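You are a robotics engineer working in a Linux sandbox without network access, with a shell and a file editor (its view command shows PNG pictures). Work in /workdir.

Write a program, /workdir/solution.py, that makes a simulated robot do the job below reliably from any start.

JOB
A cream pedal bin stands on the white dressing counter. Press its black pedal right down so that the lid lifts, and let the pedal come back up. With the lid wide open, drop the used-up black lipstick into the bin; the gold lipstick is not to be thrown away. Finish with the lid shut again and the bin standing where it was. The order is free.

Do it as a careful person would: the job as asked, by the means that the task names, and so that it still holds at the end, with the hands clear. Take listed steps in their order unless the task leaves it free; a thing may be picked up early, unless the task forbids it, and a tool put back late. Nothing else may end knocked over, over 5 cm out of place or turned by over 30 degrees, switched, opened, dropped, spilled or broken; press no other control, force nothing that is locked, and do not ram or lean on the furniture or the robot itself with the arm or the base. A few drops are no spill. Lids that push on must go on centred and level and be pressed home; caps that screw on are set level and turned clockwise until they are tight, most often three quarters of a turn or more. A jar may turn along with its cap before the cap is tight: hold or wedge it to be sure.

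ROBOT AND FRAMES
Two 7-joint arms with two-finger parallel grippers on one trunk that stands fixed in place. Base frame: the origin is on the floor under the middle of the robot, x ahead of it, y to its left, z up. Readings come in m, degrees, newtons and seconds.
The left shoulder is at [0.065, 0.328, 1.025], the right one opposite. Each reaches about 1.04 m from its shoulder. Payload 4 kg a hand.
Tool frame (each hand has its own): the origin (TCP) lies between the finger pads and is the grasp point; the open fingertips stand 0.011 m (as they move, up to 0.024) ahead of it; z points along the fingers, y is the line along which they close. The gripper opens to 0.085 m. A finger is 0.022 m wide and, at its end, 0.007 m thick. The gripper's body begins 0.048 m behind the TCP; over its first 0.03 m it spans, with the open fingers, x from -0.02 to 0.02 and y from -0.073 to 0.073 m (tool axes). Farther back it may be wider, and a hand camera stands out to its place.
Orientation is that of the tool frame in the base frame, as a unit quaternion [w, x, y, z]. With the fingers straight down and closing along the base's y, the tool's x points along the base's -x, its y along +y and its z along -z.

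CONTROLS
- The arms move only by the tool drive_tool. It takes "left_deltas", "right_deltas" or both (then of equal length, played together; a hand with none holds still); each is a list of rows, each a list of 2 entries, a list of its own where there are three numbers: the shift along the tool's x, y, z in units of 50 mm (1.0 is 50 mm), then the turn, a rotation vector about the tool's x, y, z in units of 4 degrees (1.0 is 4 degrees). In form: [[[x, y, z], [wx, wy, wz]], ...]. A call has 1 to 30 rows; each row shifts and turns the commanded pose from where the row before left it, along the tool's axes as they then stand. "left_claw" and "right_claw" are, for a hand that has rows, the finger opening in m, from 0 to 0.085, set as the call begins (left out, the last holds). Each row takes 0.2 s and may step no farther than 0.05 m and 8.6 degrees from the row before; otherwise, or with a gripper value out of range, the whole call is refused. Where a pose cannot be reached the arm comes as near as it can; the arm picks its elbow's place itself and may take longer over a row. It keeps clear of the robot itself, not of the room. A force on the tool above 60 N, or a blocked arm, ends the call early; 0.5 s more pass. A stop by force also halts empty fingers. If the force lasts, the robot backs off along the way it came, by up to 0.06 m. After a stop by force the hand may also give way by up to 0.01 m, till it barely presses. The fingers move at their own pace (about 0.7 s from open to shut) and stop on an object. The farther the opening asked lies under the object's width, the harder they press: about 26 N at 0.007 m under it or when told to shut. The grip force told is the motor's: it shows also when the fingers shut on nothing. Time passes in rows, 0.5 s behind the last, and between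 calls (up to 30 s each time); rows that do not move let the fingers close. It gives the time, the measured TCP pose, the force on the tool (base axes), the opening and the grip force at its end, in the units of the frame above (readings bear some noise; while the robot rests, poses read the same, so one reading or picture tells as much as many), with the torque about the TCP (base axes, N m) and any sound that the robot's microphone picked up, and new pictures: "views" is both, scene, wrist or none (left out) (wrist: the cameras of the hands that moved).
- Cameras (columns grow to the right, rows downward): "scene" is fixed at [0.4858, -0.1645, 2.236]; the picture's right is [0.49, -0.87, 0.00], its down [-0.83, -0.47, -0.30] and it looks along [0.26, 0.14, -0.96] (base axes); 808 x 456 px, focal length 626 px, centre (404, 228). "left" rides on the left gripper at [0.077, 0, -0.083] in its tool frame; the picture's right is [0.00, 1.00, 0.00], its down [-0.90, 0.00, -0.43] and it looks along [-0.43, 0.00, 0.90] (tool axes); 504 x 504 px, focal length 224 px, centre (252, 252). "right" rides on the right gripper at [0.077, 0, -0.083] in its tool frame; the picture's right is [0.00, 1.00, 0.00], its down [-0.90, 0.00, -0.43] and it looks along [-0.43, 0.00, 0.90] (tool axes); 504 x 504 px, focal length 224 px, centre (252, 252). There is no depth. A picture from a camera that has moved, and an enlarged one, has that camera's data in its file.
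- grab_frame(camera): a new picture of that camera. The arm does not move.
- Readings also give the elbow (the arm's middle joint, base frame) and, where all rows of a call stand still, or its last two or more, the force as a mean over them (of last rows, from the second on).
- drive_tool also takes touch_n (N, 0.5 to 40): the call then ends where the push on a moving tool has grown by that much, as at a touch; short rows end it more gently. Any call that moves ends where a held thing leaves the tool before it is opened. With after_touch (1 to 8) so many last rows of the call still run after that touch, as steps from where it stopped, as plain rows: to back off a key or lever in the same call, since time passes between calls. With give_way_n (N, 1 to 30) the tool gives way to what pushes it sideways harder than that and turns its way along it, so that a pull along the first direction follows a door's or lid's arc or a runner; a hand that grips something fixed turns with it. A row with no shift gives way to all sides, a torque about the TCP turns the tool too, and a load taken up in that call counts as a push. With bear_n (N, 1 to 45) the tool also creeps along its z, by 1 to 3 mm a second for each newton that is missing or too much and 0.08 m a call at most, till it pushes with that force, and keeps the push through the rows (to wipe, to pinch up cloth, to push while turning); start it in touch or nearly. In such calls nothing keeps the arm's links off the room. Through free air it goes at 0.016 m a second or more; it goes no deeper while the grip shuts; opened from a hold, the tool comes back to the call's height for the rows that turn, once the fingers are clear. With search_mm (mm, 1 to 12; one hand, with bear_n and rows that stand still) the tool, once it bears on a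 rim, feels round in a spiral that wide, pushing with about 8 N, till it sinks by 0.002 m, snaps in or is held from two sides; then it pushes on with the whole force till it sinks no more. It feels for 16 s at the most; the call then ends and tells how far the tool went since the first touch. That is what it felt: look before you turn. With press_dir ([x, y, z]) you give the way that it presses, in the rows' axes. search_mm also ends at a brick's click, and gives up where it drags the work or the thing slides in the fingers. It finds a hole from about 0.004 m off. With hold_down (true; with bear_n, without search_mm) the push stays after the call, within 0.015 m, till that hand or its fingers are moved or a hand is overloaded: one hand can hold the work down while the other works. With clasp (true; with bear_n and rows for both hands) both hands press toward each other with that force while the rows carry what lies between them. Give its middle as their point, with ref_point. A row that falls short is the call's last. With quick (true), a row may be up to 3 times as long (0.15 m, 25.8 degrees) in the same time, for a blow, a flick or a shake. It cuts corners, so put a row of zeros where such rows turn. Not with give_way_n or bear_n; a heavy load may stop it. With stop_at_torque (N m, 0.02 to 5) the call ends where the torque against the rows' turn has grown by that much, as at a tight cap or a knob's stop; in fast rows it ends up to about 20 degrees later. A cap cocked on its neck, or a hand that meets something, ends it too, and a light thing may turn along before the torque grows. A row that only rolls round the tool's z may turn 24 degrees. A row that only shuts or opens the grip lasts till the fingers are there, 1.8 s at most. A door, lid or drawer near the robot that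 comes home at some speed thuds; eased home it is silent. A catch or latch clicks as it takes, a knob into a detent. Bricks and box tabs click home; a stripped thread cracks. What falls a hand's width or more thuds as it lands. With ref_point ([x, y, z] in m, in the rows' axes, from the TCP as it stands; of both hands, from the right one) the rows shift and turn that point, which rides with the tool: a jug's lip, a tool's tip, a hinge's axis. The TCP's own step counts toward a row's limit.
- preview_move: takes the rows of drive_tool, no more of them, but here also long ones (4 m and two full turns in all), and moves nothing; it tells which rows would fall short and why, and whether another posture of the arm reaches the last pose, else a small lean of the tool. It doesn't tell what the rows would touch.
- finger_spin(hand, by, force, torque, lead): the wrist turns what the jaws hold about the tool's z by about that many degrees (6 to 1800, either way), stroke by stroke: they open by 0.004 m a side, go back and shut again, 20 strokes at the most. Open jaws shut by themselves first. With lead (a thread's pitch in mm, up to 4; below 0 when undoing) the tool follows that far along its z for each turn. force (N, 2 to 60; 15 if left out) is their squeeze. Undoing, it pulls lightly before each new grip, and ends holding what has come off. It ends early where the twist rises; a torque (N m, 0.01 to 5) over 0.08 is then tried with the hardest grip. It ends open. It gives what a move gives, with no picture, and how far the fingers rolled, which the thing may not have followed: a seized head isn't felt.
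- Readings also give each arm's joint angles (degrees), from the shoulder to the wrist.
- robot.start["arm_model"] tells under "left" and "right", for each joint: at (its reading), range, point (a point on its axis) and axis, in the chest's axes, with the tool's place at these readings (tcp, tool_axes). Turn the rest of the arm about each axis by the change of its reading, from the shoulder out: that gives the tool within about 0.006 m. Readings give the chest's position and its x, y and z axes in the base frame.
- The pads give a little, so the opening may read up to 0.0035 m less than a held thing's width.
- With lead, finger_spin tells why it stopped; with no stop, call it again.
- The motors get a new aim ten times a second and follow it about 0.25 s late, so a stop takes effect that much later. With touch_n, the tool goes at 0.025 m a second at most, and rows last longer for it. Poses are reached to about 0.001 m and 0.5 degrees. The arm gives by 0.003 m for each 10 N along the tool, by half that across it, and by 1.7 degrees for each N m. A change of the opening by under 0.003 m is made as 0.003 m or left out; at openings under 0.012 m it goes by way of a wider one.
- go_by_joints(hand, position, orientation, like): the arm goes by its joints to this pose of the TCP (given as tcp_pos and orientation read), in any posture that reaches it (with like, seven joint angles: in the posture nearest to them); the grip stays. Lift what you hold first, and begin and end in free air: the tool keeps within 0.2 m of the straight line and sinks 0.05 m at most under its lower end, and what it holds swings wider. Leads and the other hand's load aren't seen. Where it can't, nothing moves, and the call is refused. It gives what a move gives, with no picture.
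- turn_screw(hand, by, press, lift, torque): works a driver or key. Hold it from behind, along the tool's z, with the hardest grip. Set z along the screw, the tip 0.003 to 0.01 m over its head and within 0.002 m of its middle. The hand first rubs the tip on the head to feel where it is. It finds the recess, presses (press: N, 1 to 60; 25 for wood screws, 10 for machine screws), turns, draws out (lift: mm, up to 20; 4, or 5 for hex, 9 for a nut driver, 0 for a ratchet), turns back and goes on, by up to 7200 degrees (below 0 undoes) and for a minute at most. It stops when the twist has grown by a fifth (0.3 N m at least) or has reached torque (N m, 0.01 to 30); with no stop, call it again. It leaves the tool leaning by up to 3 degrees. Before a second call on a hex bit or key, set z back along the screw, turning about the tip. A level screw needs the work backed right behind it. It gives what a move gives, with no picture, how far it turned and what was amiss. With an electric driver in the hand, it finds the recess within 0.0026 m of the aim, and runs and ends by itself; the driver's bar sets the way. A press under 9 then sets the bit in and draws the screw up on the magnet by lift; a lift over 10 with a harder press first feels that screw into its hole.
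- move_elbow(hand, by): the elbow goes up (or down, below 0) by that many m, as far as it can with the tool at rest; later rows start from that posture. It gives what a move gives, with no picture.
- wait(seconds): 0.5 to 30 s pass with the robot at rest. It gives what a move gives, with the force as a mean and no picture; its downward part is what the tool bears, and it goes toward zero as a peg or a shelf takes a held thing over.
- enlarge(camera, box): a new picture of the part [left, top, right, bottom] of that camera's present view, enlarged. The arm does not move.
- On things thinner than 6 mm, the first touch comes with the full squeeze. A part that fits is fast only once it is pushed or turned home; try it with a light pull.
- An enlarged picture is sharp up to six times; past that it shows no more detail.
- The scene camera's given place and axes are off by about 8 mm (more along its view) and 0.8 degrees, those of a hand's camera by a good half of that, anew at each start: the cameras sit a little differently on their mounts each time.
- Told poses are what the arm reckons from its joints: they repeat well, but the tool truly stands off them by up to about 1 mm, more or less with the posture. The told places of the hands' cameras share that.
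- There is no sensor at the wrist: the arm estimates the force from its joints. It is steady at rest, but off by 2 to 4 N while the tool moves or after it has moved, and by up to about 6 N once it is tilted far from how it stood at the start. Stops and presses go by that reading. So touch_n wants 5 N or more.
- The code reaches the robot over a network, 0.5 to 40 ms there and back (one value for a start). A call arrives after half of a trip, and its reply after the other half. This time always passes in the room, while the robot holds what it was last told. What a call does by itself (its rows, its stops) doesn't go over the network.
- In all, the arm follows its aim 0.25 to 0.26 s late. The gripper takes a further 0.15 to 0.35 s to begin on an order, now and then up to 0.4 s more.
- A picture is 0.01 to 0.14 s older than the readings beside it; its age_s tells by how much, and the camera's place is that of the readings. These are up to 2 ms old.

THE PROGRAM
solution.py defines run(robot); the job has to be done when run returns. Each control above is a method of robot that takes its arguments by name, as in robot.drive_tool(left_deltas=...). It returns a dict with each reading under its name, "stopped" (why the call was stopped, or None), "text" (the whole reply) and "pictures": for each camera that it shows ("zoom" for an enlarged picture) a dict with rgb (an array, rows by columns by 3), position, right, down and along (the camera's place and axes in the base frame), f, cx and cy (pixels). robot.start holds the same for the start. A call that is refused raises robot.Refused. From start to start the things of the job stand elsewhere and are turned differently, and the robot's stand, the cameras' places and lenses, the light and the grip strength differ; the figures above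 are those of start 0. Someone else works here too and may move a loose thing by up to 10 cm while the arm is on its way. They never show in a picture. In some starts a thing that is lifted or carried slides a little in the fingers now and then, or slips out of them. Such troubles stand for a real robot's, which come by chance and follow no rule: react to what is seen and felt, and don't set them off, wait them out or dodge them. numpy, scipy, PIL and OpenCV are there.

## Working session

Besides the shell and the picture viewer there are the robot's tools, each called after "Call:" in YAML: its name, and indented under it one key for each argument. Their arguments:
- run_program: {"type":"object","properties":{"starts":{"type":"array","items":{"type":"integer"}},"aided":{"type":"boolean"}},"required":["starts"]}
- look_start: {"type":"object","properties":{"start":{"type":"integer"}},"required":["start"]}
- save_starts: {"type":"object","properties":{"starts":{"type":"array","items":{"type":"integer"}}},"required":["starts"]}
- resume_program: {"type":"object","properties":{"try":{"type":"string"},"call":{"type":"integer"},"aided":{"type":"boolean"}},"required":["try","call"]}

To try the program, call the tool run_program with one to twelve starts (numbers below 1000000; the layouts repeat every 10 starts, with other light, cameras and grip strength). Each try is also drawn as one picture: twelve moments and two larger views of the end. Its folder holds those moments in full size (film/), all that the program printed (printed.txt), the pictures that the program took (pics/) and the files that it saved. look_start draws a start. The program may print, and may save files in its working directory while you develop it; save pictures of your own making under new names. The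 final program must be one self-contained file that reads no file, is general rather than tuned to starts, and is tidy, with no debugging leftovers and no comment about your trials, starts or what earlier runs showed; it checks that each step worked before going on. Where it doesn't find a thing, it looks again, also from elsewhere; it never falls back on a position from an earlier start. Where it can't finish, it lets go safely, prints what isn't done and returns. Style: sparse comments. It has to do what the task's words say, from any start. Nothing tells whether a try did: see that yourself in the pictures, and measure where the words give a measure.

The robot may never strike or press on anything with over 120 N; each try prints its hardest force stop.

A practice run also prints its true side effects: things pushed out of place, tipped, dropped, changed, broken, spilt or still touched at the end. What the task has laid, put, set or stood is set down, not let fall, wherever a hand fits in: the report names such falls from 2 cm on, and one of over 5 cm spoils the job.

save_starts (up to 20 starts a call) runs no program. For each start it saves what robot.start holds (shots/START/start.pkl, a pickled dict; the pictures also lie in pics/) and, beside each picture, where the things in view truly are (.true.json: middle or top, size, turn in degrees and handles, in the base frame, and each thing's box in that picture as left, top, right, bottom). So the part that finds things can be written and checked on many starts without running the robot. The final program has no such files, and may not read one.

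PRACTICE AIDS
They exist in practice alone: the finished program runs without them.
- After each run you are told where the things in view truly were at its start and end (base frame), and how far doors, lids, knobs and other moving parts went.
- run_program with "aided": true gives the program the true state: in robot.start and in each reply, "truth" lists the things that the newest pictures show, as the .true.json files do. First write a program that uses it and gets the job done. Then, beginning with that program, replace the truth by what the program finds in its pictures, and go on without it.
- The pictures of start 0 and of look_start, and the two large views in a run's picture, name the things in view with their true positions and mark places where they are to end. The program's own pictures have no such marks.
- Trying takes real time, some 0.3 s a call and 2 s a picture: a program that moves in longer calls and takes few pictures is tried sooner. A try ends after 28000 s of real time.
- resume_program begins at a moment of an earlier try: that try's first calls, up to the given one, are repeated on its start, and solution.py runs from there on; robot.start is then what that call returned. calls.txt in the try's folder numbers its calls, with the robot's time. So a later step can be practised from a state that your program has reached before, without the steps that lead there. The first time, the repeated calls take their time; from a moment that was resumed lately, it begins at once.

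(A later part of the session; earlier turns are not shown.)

View /workdir/pics/m0.png

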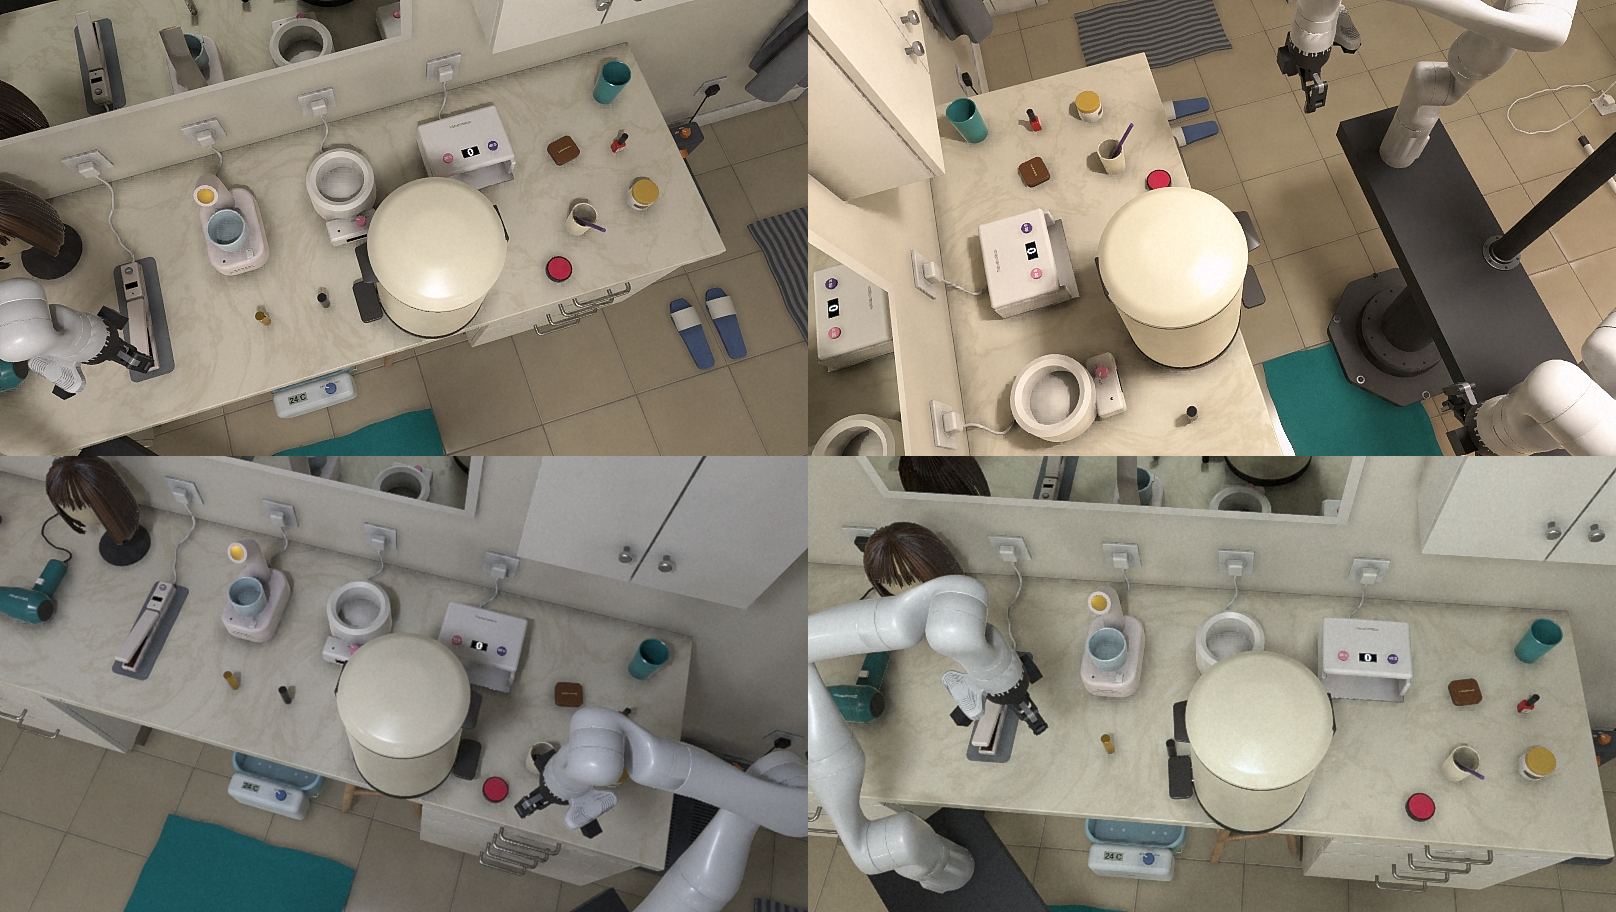

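View /workdir/pics/m1.png

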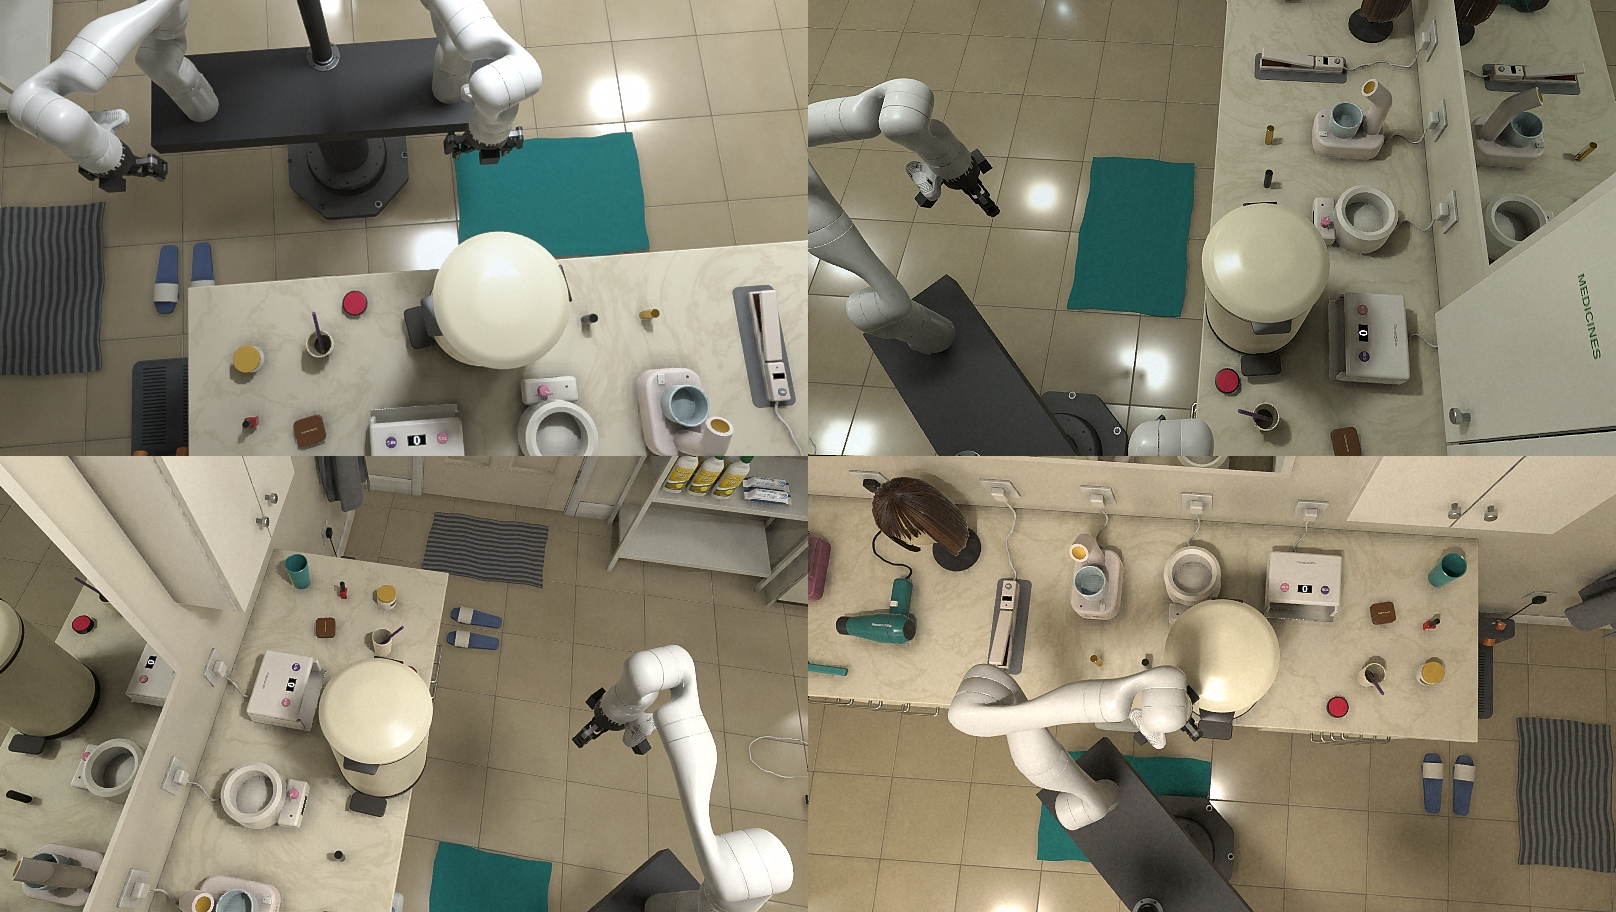

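View /workdir/pics/m2.png

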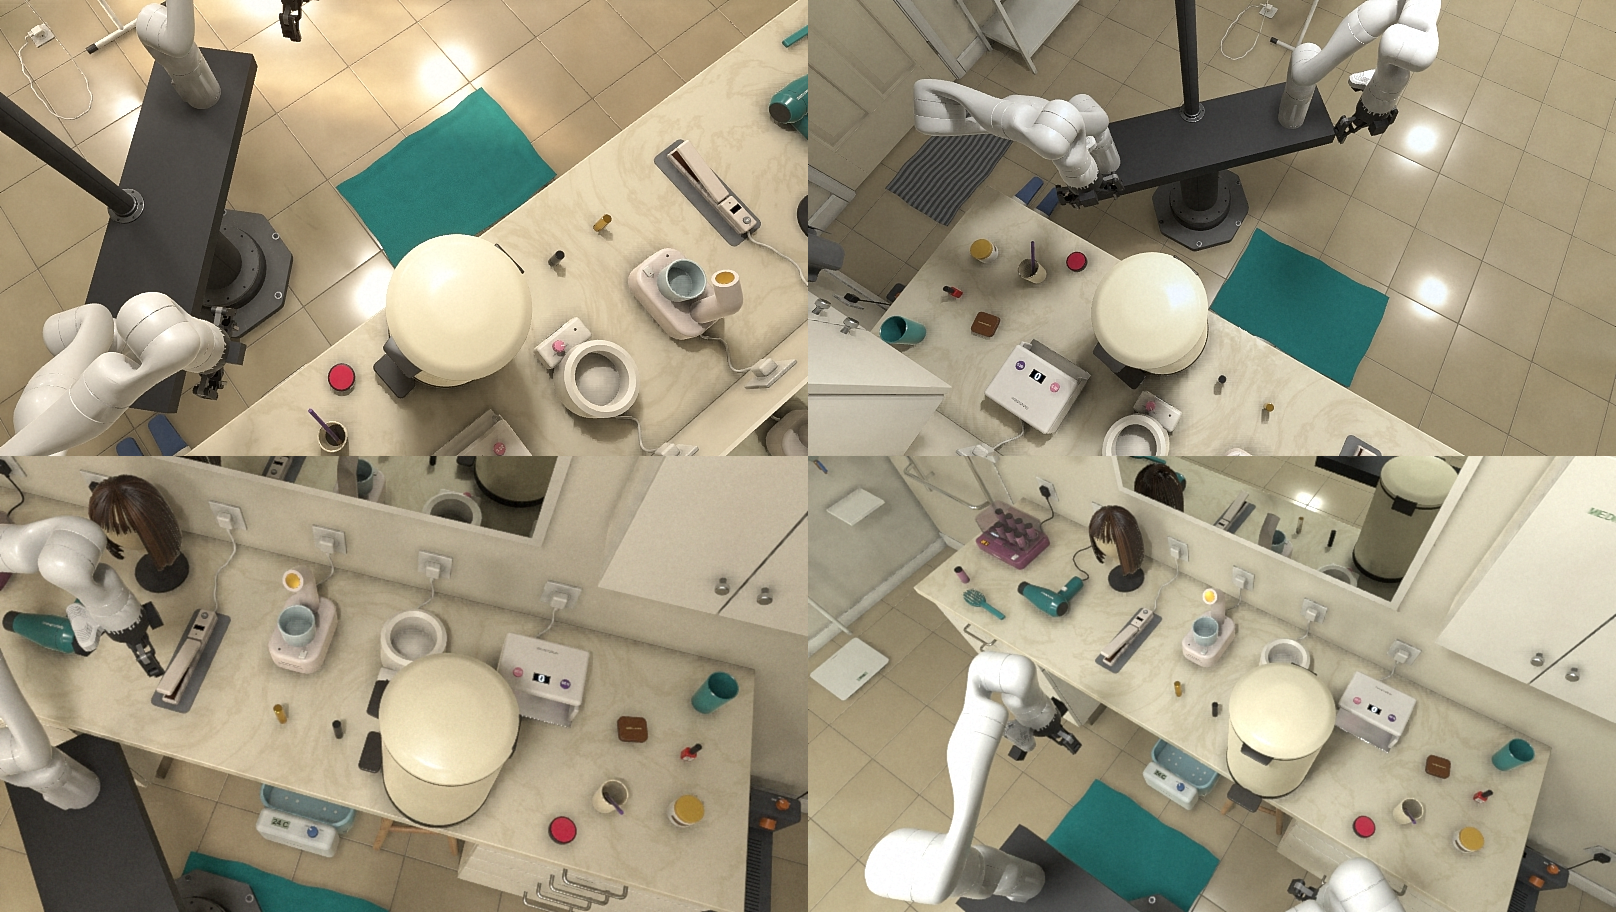

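```bash
cd /workdir; cat > tr.py <<'E'
import json,pickle,numpy as np
def truth(s):
    T={}
    for c in ['scene','left','right']:
        for t in json.load(open(f'shots/{s}/pics/000_{c}.true.json'))['things']:
            T[(t['name'],tuple(t['centre']))]=t
    return list(T.values())
def start(s): return pickle.load(open(f'shots/{s}/start.pkl','rb'))
if __name__=='__main__':
  for s in range(20):
    print('---',s, start(s)['pictures']['scene']['position'], start(s)['pictures']['scene']['f'], start(s)['left_tcp_pos'], start(s)['right_tcp_pos'],start(s)['chest position'])
    for t in sorted(truth(s),key=lambda t:t['name']):
        if ('pedal' in t['name'] or 'lipstick'==t['name']): print('  ',{k:v for k,v in t.items() if k not in('box','moves','tilt','now')})
E
python3 tr.py
```

```text
--- 0 [ 0.4858 -0.1645  2.236 ] 626.4 [0.3733, 0.3356, 1.1295] [0.3737, -0.336, 1.129] [-0.0001, -0.0001, 1.025]
   {'name': 'lipstick', 'centre': [0.643, 0.134, 0.825], 'size': [0.021, 0.021, 0.05], 'yaw': 45.0, 'foot_top_z': [0.8, 0.85]}
   {'name': 'lipstick', 'centre': [0.544, 0.233, 0.825], 'size': [0.021, 0.021, 0.05], 'yaw': 45.0, 'foot_top_z': [0.8, 0.85]}
   {'name': 'pedal', 'centre': [0.689, 0.047, 0.839], 'handles': [[0.687, 0.049, 0.844]], 'axis': [-0.7, -0.71, 0.0], 'pivot': [0.864, -0.124, 0.836], 'shut_open': [0.0, 6.0]}
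   {'name': 'pedal bin', 'centre': [0.796, -0.058, 0.972], 'size': [0.25, 0.25, 0.345], 'yaw': -134.0, 'foot_top_z': [0.8, 1.145]}
   {'name': 'pedal bin lid', 'centre': [0.795, -0.057, 1.163], 'handles': [[0.698, 0.038, 1.151]], 'axis': [0.7, 0.71, 0.0], 'pivot': [0.886, -0.145, 1.149], 'shut_open': [0.0, 94.0]}
--- 1 [0.755  0.313  2.0952] 607.0 [0.3738, 0.3359, 1.1293] [0.3735, -0.3356, 1.1292] [0.0001, 0.0, 1.025]
   {'name': 'lipstick', 'centre': [0.75, 0.14, 0.825], 'size': [0.021, 0.021, 0.05], 'yaw': 0.0, 'foot_top_z': [0.8, 0.85]}
   {'name': 'pedal', 'centre': [0.557, -0.077, 0.839], 'handles': [[0.554, -0.077, 0.844]], 'axis': [0.02, -1.0, 0.0], 'pivot': [0.802, -0.071, 0.836], 'shut_open': [0.0, 6.0]}
   {'name': 'pedal bin', 'centre': [0.707, -0.073, 0.972], 'size': [0.25, 0.25, 0.345], 'yaw': -89.0, 'foot_top_z': [0.8, 1.145]}
   {'name': 'pedal bin lid', 'centre': [0.706, -0.073, 1.163], 'handles': [[0.57, -0.076, 1.151]], 'axis': [-0.02, 1.0, 0.0], 'pivot': [0.832, -0.07, 1.149], 'shut_open': [0.0, 94.0]}
--- 2 [ 0.2898 -0.0053  2.2313] 626.4 [0.3735, 0.3352, 1.1296] [0.3737, -0.3353, 1.1297] [0.0, 0.0, 1.0249]
   {'name': 'lipstick', 'centre': [0.912, -0.007, 0.825], 'size': [0.021, 0.021, 0.05], 'yaw': -45.0, 'foot_top_z': [0.8, 0.85]}
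   {'name': 'pedal', 'centre': [0.561, -0.308, 0.839], 'handles': [[0.559, -0.31, 0.844]], 'axis': [0.71, -0.7, 0.0], 'pivot': [0.733, -0.133, 0.836], 'shut_open': [0.0, 6.0]}
   {'name': 'pedal bin', 'centre': [0.666, -0.201, 0.972], 'size': [0.25, 0.25, 0.345], 'yaw': -44.0, 'foot_top_z': [0.8, 1.145]}
   {'name': 'pedal bin lid', 'centre': [0.665, -0.202, 1.163], 'handles': [[0.57, -0.299, 1.151]], 'axis': [-0.71, 0.7, 0.0], 'pivot': [0.754, -0.112, 1.149], 'shut_open': [0.0, 94.0]}
--- 3 [ 0.3532 -0.2066  2.1316] 626.4 [0.3734, 0.336, 1.1294] [0.4988, -0.3353, 1.1296] [-0.0001, 0.0001, 1.0248]
   {'name': 'lipstick', 'centre': [0.573, 0.205, 0.825], 'size': [0.021, 0.021, 0.05], 'yaw': 45.0, 'foot_top_z': [0.8, 0.85]}
   {'name': 'lipstick', 'centre': [0.474, 0.304, 0.825], 'size': [0.021, 0.021, 0.05], 'yaw': 45.0, 'foot_top_z': [0.8, 0.85]}
   {'name': 'pedal', 'centre': [0.547, 0.143, 0.839], 'handles': [[0.544, 0.145, 0.844]], 'axis': [-0.6, -0.8, 0.0], 'pivot': [0.743, -0.004, 0.836], 'shut_open': [0.0, 6.0]}
   {'name': 'pedal bin', 'centre': [0.667, 0.053, 0.972], 'size': [0.25, 0.25, 0.345], 'yaw': -127.0, 'foot_top_z': [0.8, 1.145]}
   {'name': 'pedal bin lid', 'centre': [0.666, 0.054, 1.163], 'handles': [[0.557, 0.135, 1.151]], 'axis': [0.6, 0.8, 0.0], 'pivot': [0.767, -0.022, 1.149], 'shut_open': [0.0, 94.0]}
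--- 4 [0.7636 0.1595 2.2907] 626.4 [0.3734, 0.3353, 1.1296] [0.3739, -0.3354, 1.1294] [-0.0, 0.0, 1.0247]
   {'name': 'pedal', 'centre': [0.689, 0.193, 0.839], 'handles': [[0.69, 0.19, 0.844]], 'axis': [0.99, 0.16, 0.0], 'pivot': [0.65, 0.435, 0.836], 'shut_open': [0.0, 6.0]}
   {'name': 'pedal bin', 'centre': [0.665, 0.341, 0.972], 'size': [0.25, 0.25, 0.345], 'yaw': 9.0, 'foot_top_z': [0.8, 1.145]}
   {'name': 'pedal bin lid', 'centre': [0.665, 0.34, 1.163], 'handles': [[0.687, 0.206, 1.151]], 'axis': [-0.99, -0.16, 0.0], 'pivot': [0.645, 0.464, 1.149], 'shut_open': [0.0, 94.0]}
--- 5 [ 0.4117 -0.3904  2.1932] 557.9 [0.3742, 0.3357, 1.1288] [0.3734, -0.3353, 1.1292] [0.0001, 0.0001, 1.025]
   {'name': 'lipstick', 'centre': [0.983, 0.064, 0.825], 'size': [0.021, 0.021, 0.05], 'yaw': -45.0, 'foot_top_z': [0.8, 0.85]}
   {'name': 'pedal', 'centre': [0.627, -0.289, 0.839], 'handles': [[0.625, -0.291, 0.844]], 'axis': [0.79, -0.62, 0.0], 'pivot': [0.778, -0.096, 0.836], 'shut_open': [0.0, 6.0]}
   {'name': 'pedal bin', 'centre': [0.719, -0.17, 0.972], 'size': [0.25, 0.25, 0.345], 'yaw': -38.0, 'foot_top_z': [0.8, 1.145]}
   {'name': 'pedal bin lid', 'centre': [0.718, -0.171, 1.163], 'handles': [[0.635, -0.278, 1.151]], 'axis': [-0.79, 0.62, 0.0], 'pivot': [0.796, -0.072, 1.149], 'shut_open': [0.0, 94.0]}
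--- 6 [0.4369 0.2176 2.2024] 518.3 [0.3731, 0.3354, 1.1297] [0.499, -0.3351, 1.1298] [0.0001, 0.0001, 1.0248]
   {'name': 'lipstick', 'centre': [0.643, 0.276, 0.825], 'size': [0.021, 0.021, 0.05], 'yaw': 45.0, 'foot_top_z': [0.8, 0.85]}
   {'name': 'lipstick', 'centre': [0.544, 0.375, 0.825], 'size': [0.021, 0.021, 0.05], 'yaw': 45.0, 'foot_top_z': [0.8, 0.85]}
   {'name': 'pedal', 'centre': [0.71, 0.146, 0.839], 'handles': [[0.708, 0.148, 0.844]], 'axis': [-0.74, -0.67, 0.0], 'pivot': [0.875, -0.036, 0.836], 'shut_open': [0.0, 6.0]}
   {'name': 'pedal bin', 'centre': [0.811, 0.035, 0.972], 'size': [0.25, 0.25, 0.345], 'yaw': -138.0, 'foot_top_z': [0.8, 1.145]}
   {'name': 'pedal bin lid', 'centre': [0.81, 0.035, 1.163], 'handles': [[0.719, 0.136, 1.151]], 'axis': [0.74, 0.67, 0.0], 'pivot': [0.895, -0.058, 1.149], 'shut_open': [0.0, 94.0]}
--- 7 [0.3771 0.2311 2.2411] 511.4 [0.3741, 0.3354, 1.1292] [0.3736, -0.3348, 1.1297] [-0.0001, -0.0001, 1.0247]
   {'name': 'lipstick', 'centre': [0.396, 0.523, 0.825], 'size': [0.021, 0.021, 0.05], 'yaw': 45.0, 'foot_top_z': [0.8, 0.85]}
   {'name': 'lipstick', 'centre': [0.297, 0.622, 0.825], 'size': [0.021, 0.021, 0.05], 'yaw': 45.0, 'foot_top_z': [0.8, 0.85]}
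   {'name': 'pedal', 'centre': [0.42, 0.262, 0.839], 'handles': [[0.418, 0.26, 0.844]], 'axis': [0.69, -0.72, 0.0], 'pivot': [0.597, 0.431, 0.836], 'shut_open': [0.0, 6.0]}
   {'name': 'pedal bin', 'centre': [0.528, 0.366, 0.972], 'size': [0.25, 0.25, 0.345], 'yaw': -46.0, 'foot_top_z': [0.8, 1.145]}
   {'name': 'pedal bin lid', 'centre': [0.527, 0.365, 1.163], 'handles': [[0.429, 0.271, 1.151]], 'axis': [-0.69, 0.72, 0.0], 'pivot': [0.619, 0.452, 1.149], 'shut_open': [0.0, 94.0]}
--- 8 [ 0.6791 -0.376   2.2122] 626.4 [0.3739, 0.3359, 1.129] [0.3735, -0.3349, 1.1292] [-0.0, 0.0002, 1.0251]
   {'name': 'lipstick', 'centre': [0.983, -0.007, 0.825], 'size': [0.021, 0.021, 0.05], 'yaw': -45.0, 'foot_top_z': [0.8, 0.85]}
   {'name': 'pedal', 'centre': [0.658, -0.315, 0.839], 'handles': [[0.656, -0.317, 0.844]], 'axis': [0.77, -0.64, 0.0], 'pivot': [0.815, -0.126, 0.836], 'shut_open': [0.0, 6.0]}
   {'name': 'pedal bin', 'centre': [0.754, -0.199, 0.972], 'size': [0.25, 0.25, 0.345], 'yaw': -40.0, 'foot_top_z': [0.8, 1.145]}
   {'name': 'pedal bin lid', 'centre': [0.753, -0.2, 1.163], 'handles': [[0.666, -0.305, 1.151]], 'axis': [-0.77, 0.64, 0.0], 'pivot': [0.834, -0.103, 1.149], 'shut_open': [0.0, 94.0]}
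--- 9 [ 0.8638 -0.1866  2.1656] 464.8 [0.3741, 0.3352, 1.129] [0.3727, -0.3356, 1.1293] [0.0, 0.0001, 1.0248]
   {'name': 'lipstick', 'centre': [0.841, -0.148, 0.825], 'size': [0.021, 0.021, 0.05], 'yaw': -45.0, 'foot_top_z': [0.8, 0.85]}
   {'name': 'pedal', 'centre': [0.755, -0.389, 0.839], 'handles': [[0.757, -0.392, 0.844]], 'axis': [0.81, 0.59, 0.0], 'pivot': [0.611, -0.191, 0.836], 'shut_open': [0.0, 6.0]}
   {'name': 'pedal bin', 'centre': [0.667, -0.268, 0.972], 'size': [0.25, 0.25, 0.345], 'yaw': 36.0, 'foot_top_z': [0.8, 1.145]}
   {'name': 'pedal bin lid', 'centre': [0.667, -0.269, 1.163], 'handles': [[0.747, -0.379, 1.151]], 'axis': [-0.81, -0.59, 0.0], 'pivot': [0.593, -0.167, 1.149], 'shut_open': [0.0, 94.0]}
--- 10 [ 0.5081 -0.3755  2.1836] 626.4 [0.374, 0.3357, 1.1287] [0.3733, -0.3355, 1.1295] [-0.0001, 0.0001, 1.025]
   {'name': 'lipstick', 'centre': [0.643, 0.134, 0.825], 'size': [0.021, 0.021, 0.05], 'yaw': 45.0, 'foot_top_z': [0.8, 0.85]}
   {'name': 'lipstick', 'centre': [0.544, 0.233, 0.825], 'size': [0.021, 0.021, 0.05], 'yaw': 45.0, 'foot_top_z': [0.8, 0.85]}
   {'name': 'pedal', 'centre': [0.689, 0.047, 0.839], 'handles': [[0.687, 0.049, 0.844]], 'axis': [-0.7, -0.71, 0.0], 'pivot': [0.864, -0.124, 0.836], 'shut_open': [0.0, 6.0]}
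   {'name': 'pedal bin', 'centre': [0.796, -0.058, 0.972], 'size': [0.25, 0.25, 0.345], 'yaw': -134.0, 'foot_top_z': [0.8, 1.145]}
   {'name': 'pedal bin lid', 'centre': [0.795, -0.057, 1.163], 'handles': [[0.698, 0.038, 1.151]], 'axis': [0.7, 0.71, 0.0], 'pivot': [0.886, -0.145, 1.149], 'shut_open': [0.0, 94.0]}
--- 11 [ 0.2378 -0.1737  2.0905] 447.7 [0.3736, 0.3356, 1.1296] [0.3736, -0.335, 1.1292] [0.0001, 0.0002, 1.0248]
   {'name': 'lipstick', 'centre': [0.75, 0.14, 0.825], 'size': [0.021, 0.021, 0.05], 'yaw': 0.0, 'foot_top_z': [0.8, 0.85]}
   {'name': 'pedal', 'centre': [0.557, -0.077, 0.839], 'handles': [[0.554, -0.077, 0.844]], 'axis': [0.02, -1.0, 0.0], 'pivot': [0.802, -0.071, 0.836], 'shut_open': [0.0, 6.0]}
   {'name': 'pedal bin', 'centre': [0.707, -0.073, 0.972], 'size': [0.25, 0.25, 0.345], 'yaw': -89.0, 'foot_top_z': [0.8, 1.145]}
   {'name': 'pedal bin lid', 'centre': [0.706, -0.073, 1.163], 'handles': [[0.57, -0.076, 1.151]], 'axis': [-0.02, 1.0, 0.0], 'pivot': [0.832, -0.07, 1.149], 'shut_open': [0.0, 94.0]}
--- 12 [ 0.4646 -0.3165  2.2139] 626.4 [0.3733, 0.3358, 1.1287] [0.3738, -0.3356, 1.1302] [-0.0001, -0.0002, 1.0249]
   {'name': 'lipstick', 'centre': [0.912, -0.007, 0.825], 'size': [0.021, 0.021, 0.05], 'yaw': -45.0, 'foot_top_z': [0.8, 0.85]}
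   {'name': 'pedal', 'centre': [0.561, -0.308, 0.839], 'handles': [[0.559, -0.31, 0.844]], 'axis': [0.71, -0.7, 0.0], 'pivot': [0.733, -0.133, 0.836], 'shut_open': [0.0, 6.0]}
   {'name': 'pedal bin', 'centre': [0.666, -0.201, 0.972], 'size': [0.25, 0.25, 0.345], 'yaw': -44.0, 'foot_top_z': [0.8, 1.145]}
   {'name': 'pedal bin lid', 'centre': [0.665, -0.202, 1.163], 'handles': [[0.57, -0.299, 1.151]], 'axis': [-0.71, 0.7, 0.0], 'pivot': [0.754, -0.112, 1.149], 'shut_open': [0.0, 94.0]}
--- 13 [0.4149 0.0922 2.1748] 487.2 [0.3734, 0.3355, 1.1298] [0.4987, -0.3357, 1.1299] [0.0, 0.0, 1.0246]
   {'name': 'lipstick', 'centre': [0.573, 0.205, 0.825], 'size': [0.021, 0.021, 0.05], 'yaw': 45.0, 'foot_top_z': [0.8, 0.85]}
   {'name': 'lipstick', 'centre': [0.474, 0.304, 0.825], 'size': [0.021, 0.021, 0.05], 'yaw': 45.0, 'foot_top_z': [0.8, 0.85]}
   {'name': 'pedal', 'centre': [0.547, 0.143, 0.839], 'handles': [[0.544, 0.145, 0.844]], 'axis': [-0.6, -0.8, 0.0], 'pivot': [0.743, -0.004, 0.836], 'shut_open': [0.0, 6.0]}
   {'name': 'pedal bin', 'centre': [0.667, 0.053, 0.972], 'size': [0.25, 0.25, 0.345], 'yaw': -127.0, 'foot_top_z': [0.8, 1.145]}
   {'name': 'pedal bin lid', 'centre': [0.666, 0.054, 1.163], 'handles': [[0.557, 0.135, 1.151]], 'axis': [0.6, 0.8, 0.0], 'pivot': [0.767, -0.022, 1.149], 'shut_open': [0.0, 94.0]}
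--- 14 [0.9519 0.113  2.2418] 626.4 [0.3731, 0.3356, 1.1293] [0.3736, -0.335, 1.1292] [0.0, -0.0001, 1.0248]
   {'name': 'lipstick', 'centre': [0.7, 0.59, 0.825], 'size': [0.021, 0.021, 0.05], 'yaw': 0.0, 'foot_top_z': [0.8, 0.85]}
   {'name': 'pedal', 'centre': [0.689, 0.193, 0.839], 'handles': [[0.69, 0.19, 0.844]], 'axis': [0.99, 0.16, 0.0], 'pivot': [0.65, 0.435, 0.836], 'shut_open': [0.0, 6.0]}
   {'name': 'pedal bin', 'centre': [0.665, 0.341, 0.972], 'size': [0.25, 0.25, 0.345], 'yaw': 9.0, 'foot_top_z': [0.8, 1.145]}
   {'name': 'pedal bin lid', 'centre': [0.665, 0.34, 1.163], 'handles': [[0.687, 0.206, 1.151]], 'axis': [-0.99, -0.16, 0.0], 'pivot': [0.645, 0.464, 1.149], 'shut_open': [0.0, 94.0]}
--- 15 [ 0.4421 -0.3796  2.2016] 578.0 [0.3741, 0.3362, 1.129] [0.3735, -0.3359, 1.1292] [0.0, -0.0, 1.0249]
   {'name': 'lipstick', 'centre': [0.983, 0.064, 0.825], 'size': [0.021, 0.021, 0.05], 'yaw': -45.0, 'foot_top_z': [0.8, 0.85]}
   {'name': 'pedal', 'centre': [0.627, -0.289, 0.839], 'handles': [[0.625, -0.291, 0.844]], 'axis': [0.79, -0.62, 0.0], 'pivot': [0.778, -0.096, 0.836], 'shut_open': [0.0, 6.0]}
   {'name': 'pedal bin', 'centre': [0.719, -0.17, 0.972], 'size': [0.25, 0.25, 0.345], 'yaw': -38.0, 'foot_top_z': [0.8, 1.145]}
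   {'name': 'pedal bin lid', 'centre': [0.718, -0.171, 1.163], 'handles': [[0.635, -0.278, 1.151]], 'axis': [-0.79, 0.62, 0.0], 'pivot': [0.796, -0.072, 1.149], 'shut_open': [0.0, 94.0]}
--- 16 [ 0.5898 -0.0242  2.2198] 626.4 [0.3733, 0.3354, 1.1297] [0.499, -0.3355, 1.1301] [-0.0001, -0.0001, 1.0247]
   {'name': 'lipstick', 'centre': [0.643, 0.276, 0.825], 'size': [0.021, 0.021, 0.05], 'yaw': 45.0, 'foot_top_z': [0.8, 0.85]}
   {'name': 'lipstick', 'centre': [0.544, 0.375, 0.825], 'size': [0.021, 0.021, 0.05], 'yaw': 45.0, 'foot_top_z': [0.8, 0.85]}
   {'name': 'pedal', 'centre': [0.71, 0.146, 0.839], 'handles': [[0.708, 0.148, 0.844]], 'axis': [-0.74, -0.67, 0.0], 'pivot': [0.875, -0.036, 0.836], 'shut_open': [0.0, 6.0]}
   {'name': 'pedal bin', 'centre': [0.811, 0.035, 0.972], 'size': [0.25, 0.25, 0.345], 'yaw': -138.0, 'foot_top_z': [0.8, 1.145]}
   {'name': 'pedal bin lid', 'centre': [0.81, 0.035, 1.163], 'handles': [[0.719, 0.136, 1.151]], 'axis': [0.74, 0.67, 0.0], 'pivot': [0.895, -0.058, 1.149], 'shut_open': [0.0, 94.0]}
--- 17 [0.3587 0.3172 2.2281] 626.4 [0.3736, 0.3351, 1.129] [0.3733, -0.3353, 1.1302] [-0.0001, -0.0, 1.0249]
   {'name': 'lipstick', 'centre': [0.396, 0.523, 0.825], 'size': [0.021, 0.021, 0.05], 'yaw': 45.0, 'foot_top_z': [0.8, 0.85]}
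   {'name': 'lipstick', 'centre': [0.297, 0.622, 0.825], 'size': [0.021, 0.021, 0.05], 'yaw': 45.0, 'foot_top_z': [0.8, 0.85]}
   {'name': 'pedal', 'centre': [0.42, 0.262, 0.839], 'handles': [[0.418, 0.26, 0.844]], 'axis': [0.69, -0.72, 0.0], 'pivot': [0.597, 0.431, 0.836], 'shut_open': [0.0, 6.0]}
   {'name': 'pedal bin', 'centre': [0.528, 0.366, 0.972], 'size': [0.25, 0.25, 0.345], 'yaw': -46.0, 'foot_top_z': [0.8, 1.145]}
   {'name': 'pedal bin lid', 'centre': [0.527, 0.365, 1.163], 'handles': [[0.429, 0.271, 1.151]], 'axis': [-0.69, 0.72, 0.0], 'pivot': [0.619, 0.452, 1.149], 'shut_open': [0.0, 94.0]}
--- 18 [ 0.4342 -0.006   2.2698] 626.4 [0.3738, 0.3358, 1.1291] [0.3738, -0.3351, 1.1289] [-0.0, 0.0, 1.0245]
   {'name': 'lipstick', 'centre': [0.983, -0.007, 0.825], 'size': [0.021, 0.021, 0.05], 'yaw': -45.0, 'foot_top_z': [0.8, 0.85]}
   {'name': 'pedal', 'centre': [0.658, -0.315, 0.839], 'handles': [[0.656, -0.317, 0.844]], 'axis': [0.77, -0.64, 0.0], 'pivot': [0.815, -0.126, 0.836], 'shut_open': [0.0, 6.0]}
   {'name': 'pedal bin', 'centre': [0.754, -0.199, 0.972], 'size': [0.25, 0.25, 0.345], 'yaw': -40.0, 'foot_top_z': [0.8, 1.145]}
   {'name': 'pedal bin lid', 'centre': [0.753, -0.2, 1.163], 'handles': [[0.666, -0.305, 1.151]], 'axis': [-0.77, 0.64, 0.0], 'pivot': [0.834, -0.103, 1.149], 'shut_open': [0.0, 94.0]}
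--- 19 [ 0.5784 -0.4521  2.1787] 626.4 [0.3741, 0.3355, 1.1293] [0.3734, -0.3351, 1.1293] [-0.0001, -0.0002, 1.0248]
   {'name': 'pedal', 'centre': [0.755, -0.389, 0.839], 'handles': [[0.757, -0.392, 0.844]], 'axis': [0.81, 0.59, 0.0], 'pivot': [0.611, -0.191, 0.836], 'shut_open': [0.0, 6.0]}
   {'name': 'pedal bin', 'centre': [0.667, -0.268, 0.972], 'size': [0.25, 0.25, 0.345], 'yaw': 36.0, 'foot_top_z': [0.8, 1.145]}
   {'name': 'pedal bin lid', 'centre': [0.667, -0.269, 1.163], 'handles': [[0.747, -0.379, 1.151]], 'axis': [-0.81, -0.59, 0.0], 'pivot': [0.593, -0.167, 1.149], 'shut_open': [0.0, 94.0]}
```

```bash
cd /workdir; cat > t2.py <<'E'
from tr import *
for s in range(10):
    T={}
    for k in (s,s+10):
        for t in truth(k): T[(t['name'],tuple(t['centre']))]=t
    T=list(T.values())
    b=[t for t in T if t['name']=='pedal bin'][0]; p=[t for t in T if t['name']=='pedal'][0]
    c=np.array(b['centre'][:2]); h=np.array(p['handles'][0][:2])
    caps=[t for t in T if t['name']=='lipstick cap']
    yaw=np.radians(caps[0]['yaw']); R=np.array([[np.cos(yaw),np.sin(yaw)],[-np.sin(yaw),np.cos(yaw)]])
    print(s,'bin',c,'pedal',h,'dir',np.round(np.degrees(np.arctan2(*(h-c)[::-1]))),'counter yaw',caps[0]['yaw'],'rel dir',np.round(np.degrees(np.arctan2(*(R@(h-c))[::-1]))), 'bin in counter fr',np.round(R@c,3))
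    for t in caps:
        q=np.array(t['centre'][:2]); print('    cap',q,'rel bin',np.round(R@(q-c),3),'dist',np.round(np.linalg.norm(q-c),3),'to pedal',np.round(np.linalg.norm(q-h),3), np.round(R@q,3))
    print('    ',sorted(set(t['name'] for t in T if not 'pedal' in t['name'] and not 'lipst' in t['name'])))
    for t in T:
        if t['name'] in('facial steamer','wax warmer','nail lamp'): print('     ',t['name'],np.round(R@(np.array(t['centre'][:2])-c),3),t['size'])
E
python3 t2.py; python3 -c "
from PIL import Image
im=Image.new('RGB',(504*4,504*3))
for i,s in enumerate([1,2,3,4,7,9]):
    im.paste(Image.open(f'shots/{s}/pics/000_right.png'),((i%2)*1008,(i//2)*504))
    im.paste(Image.open(f'shots/{s}/pics/000_left.png'),((i%2)*1008+504,(i//2)*504))
im.save('pics/w.png')
"
```

```text
0 bin [ 0.796 -0.058] pedal [0.687 0.049] dir 136.0 counter yaw 45.0 rel dir 91.0 bin in counter fr [ 0.522 -0.604]
    cap [0.544 0.233] rel bin [0.028 0.384] dist 0.385 to pedal 0.233 [ 0.549 -0.22 ]
    cap [0.643 0.134] rel bin [0.028 0.244] dist 0.246 to pedal 0.096 [ 0.549 -0.36 ]
     ['facial steamer', 'facial steamer switch', 'hair straightener', 'hair straightener on button', 'heat mat', 'straightener arm']
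      facial steamer [0.248 0.404] [0.118, 0.179, 0.263]Traceback (most recent call last):
  File "/workdir/t2.py", line 10, in <module>
    yaw=np.radians(caps[0]['yaw']); R=np.array([[np.cos(yaw),np.sin(yaw)],[-np.sin(yaw),np.cos(yaw)]])
                   ~~~~^^^
IndexError: list index out of range
```

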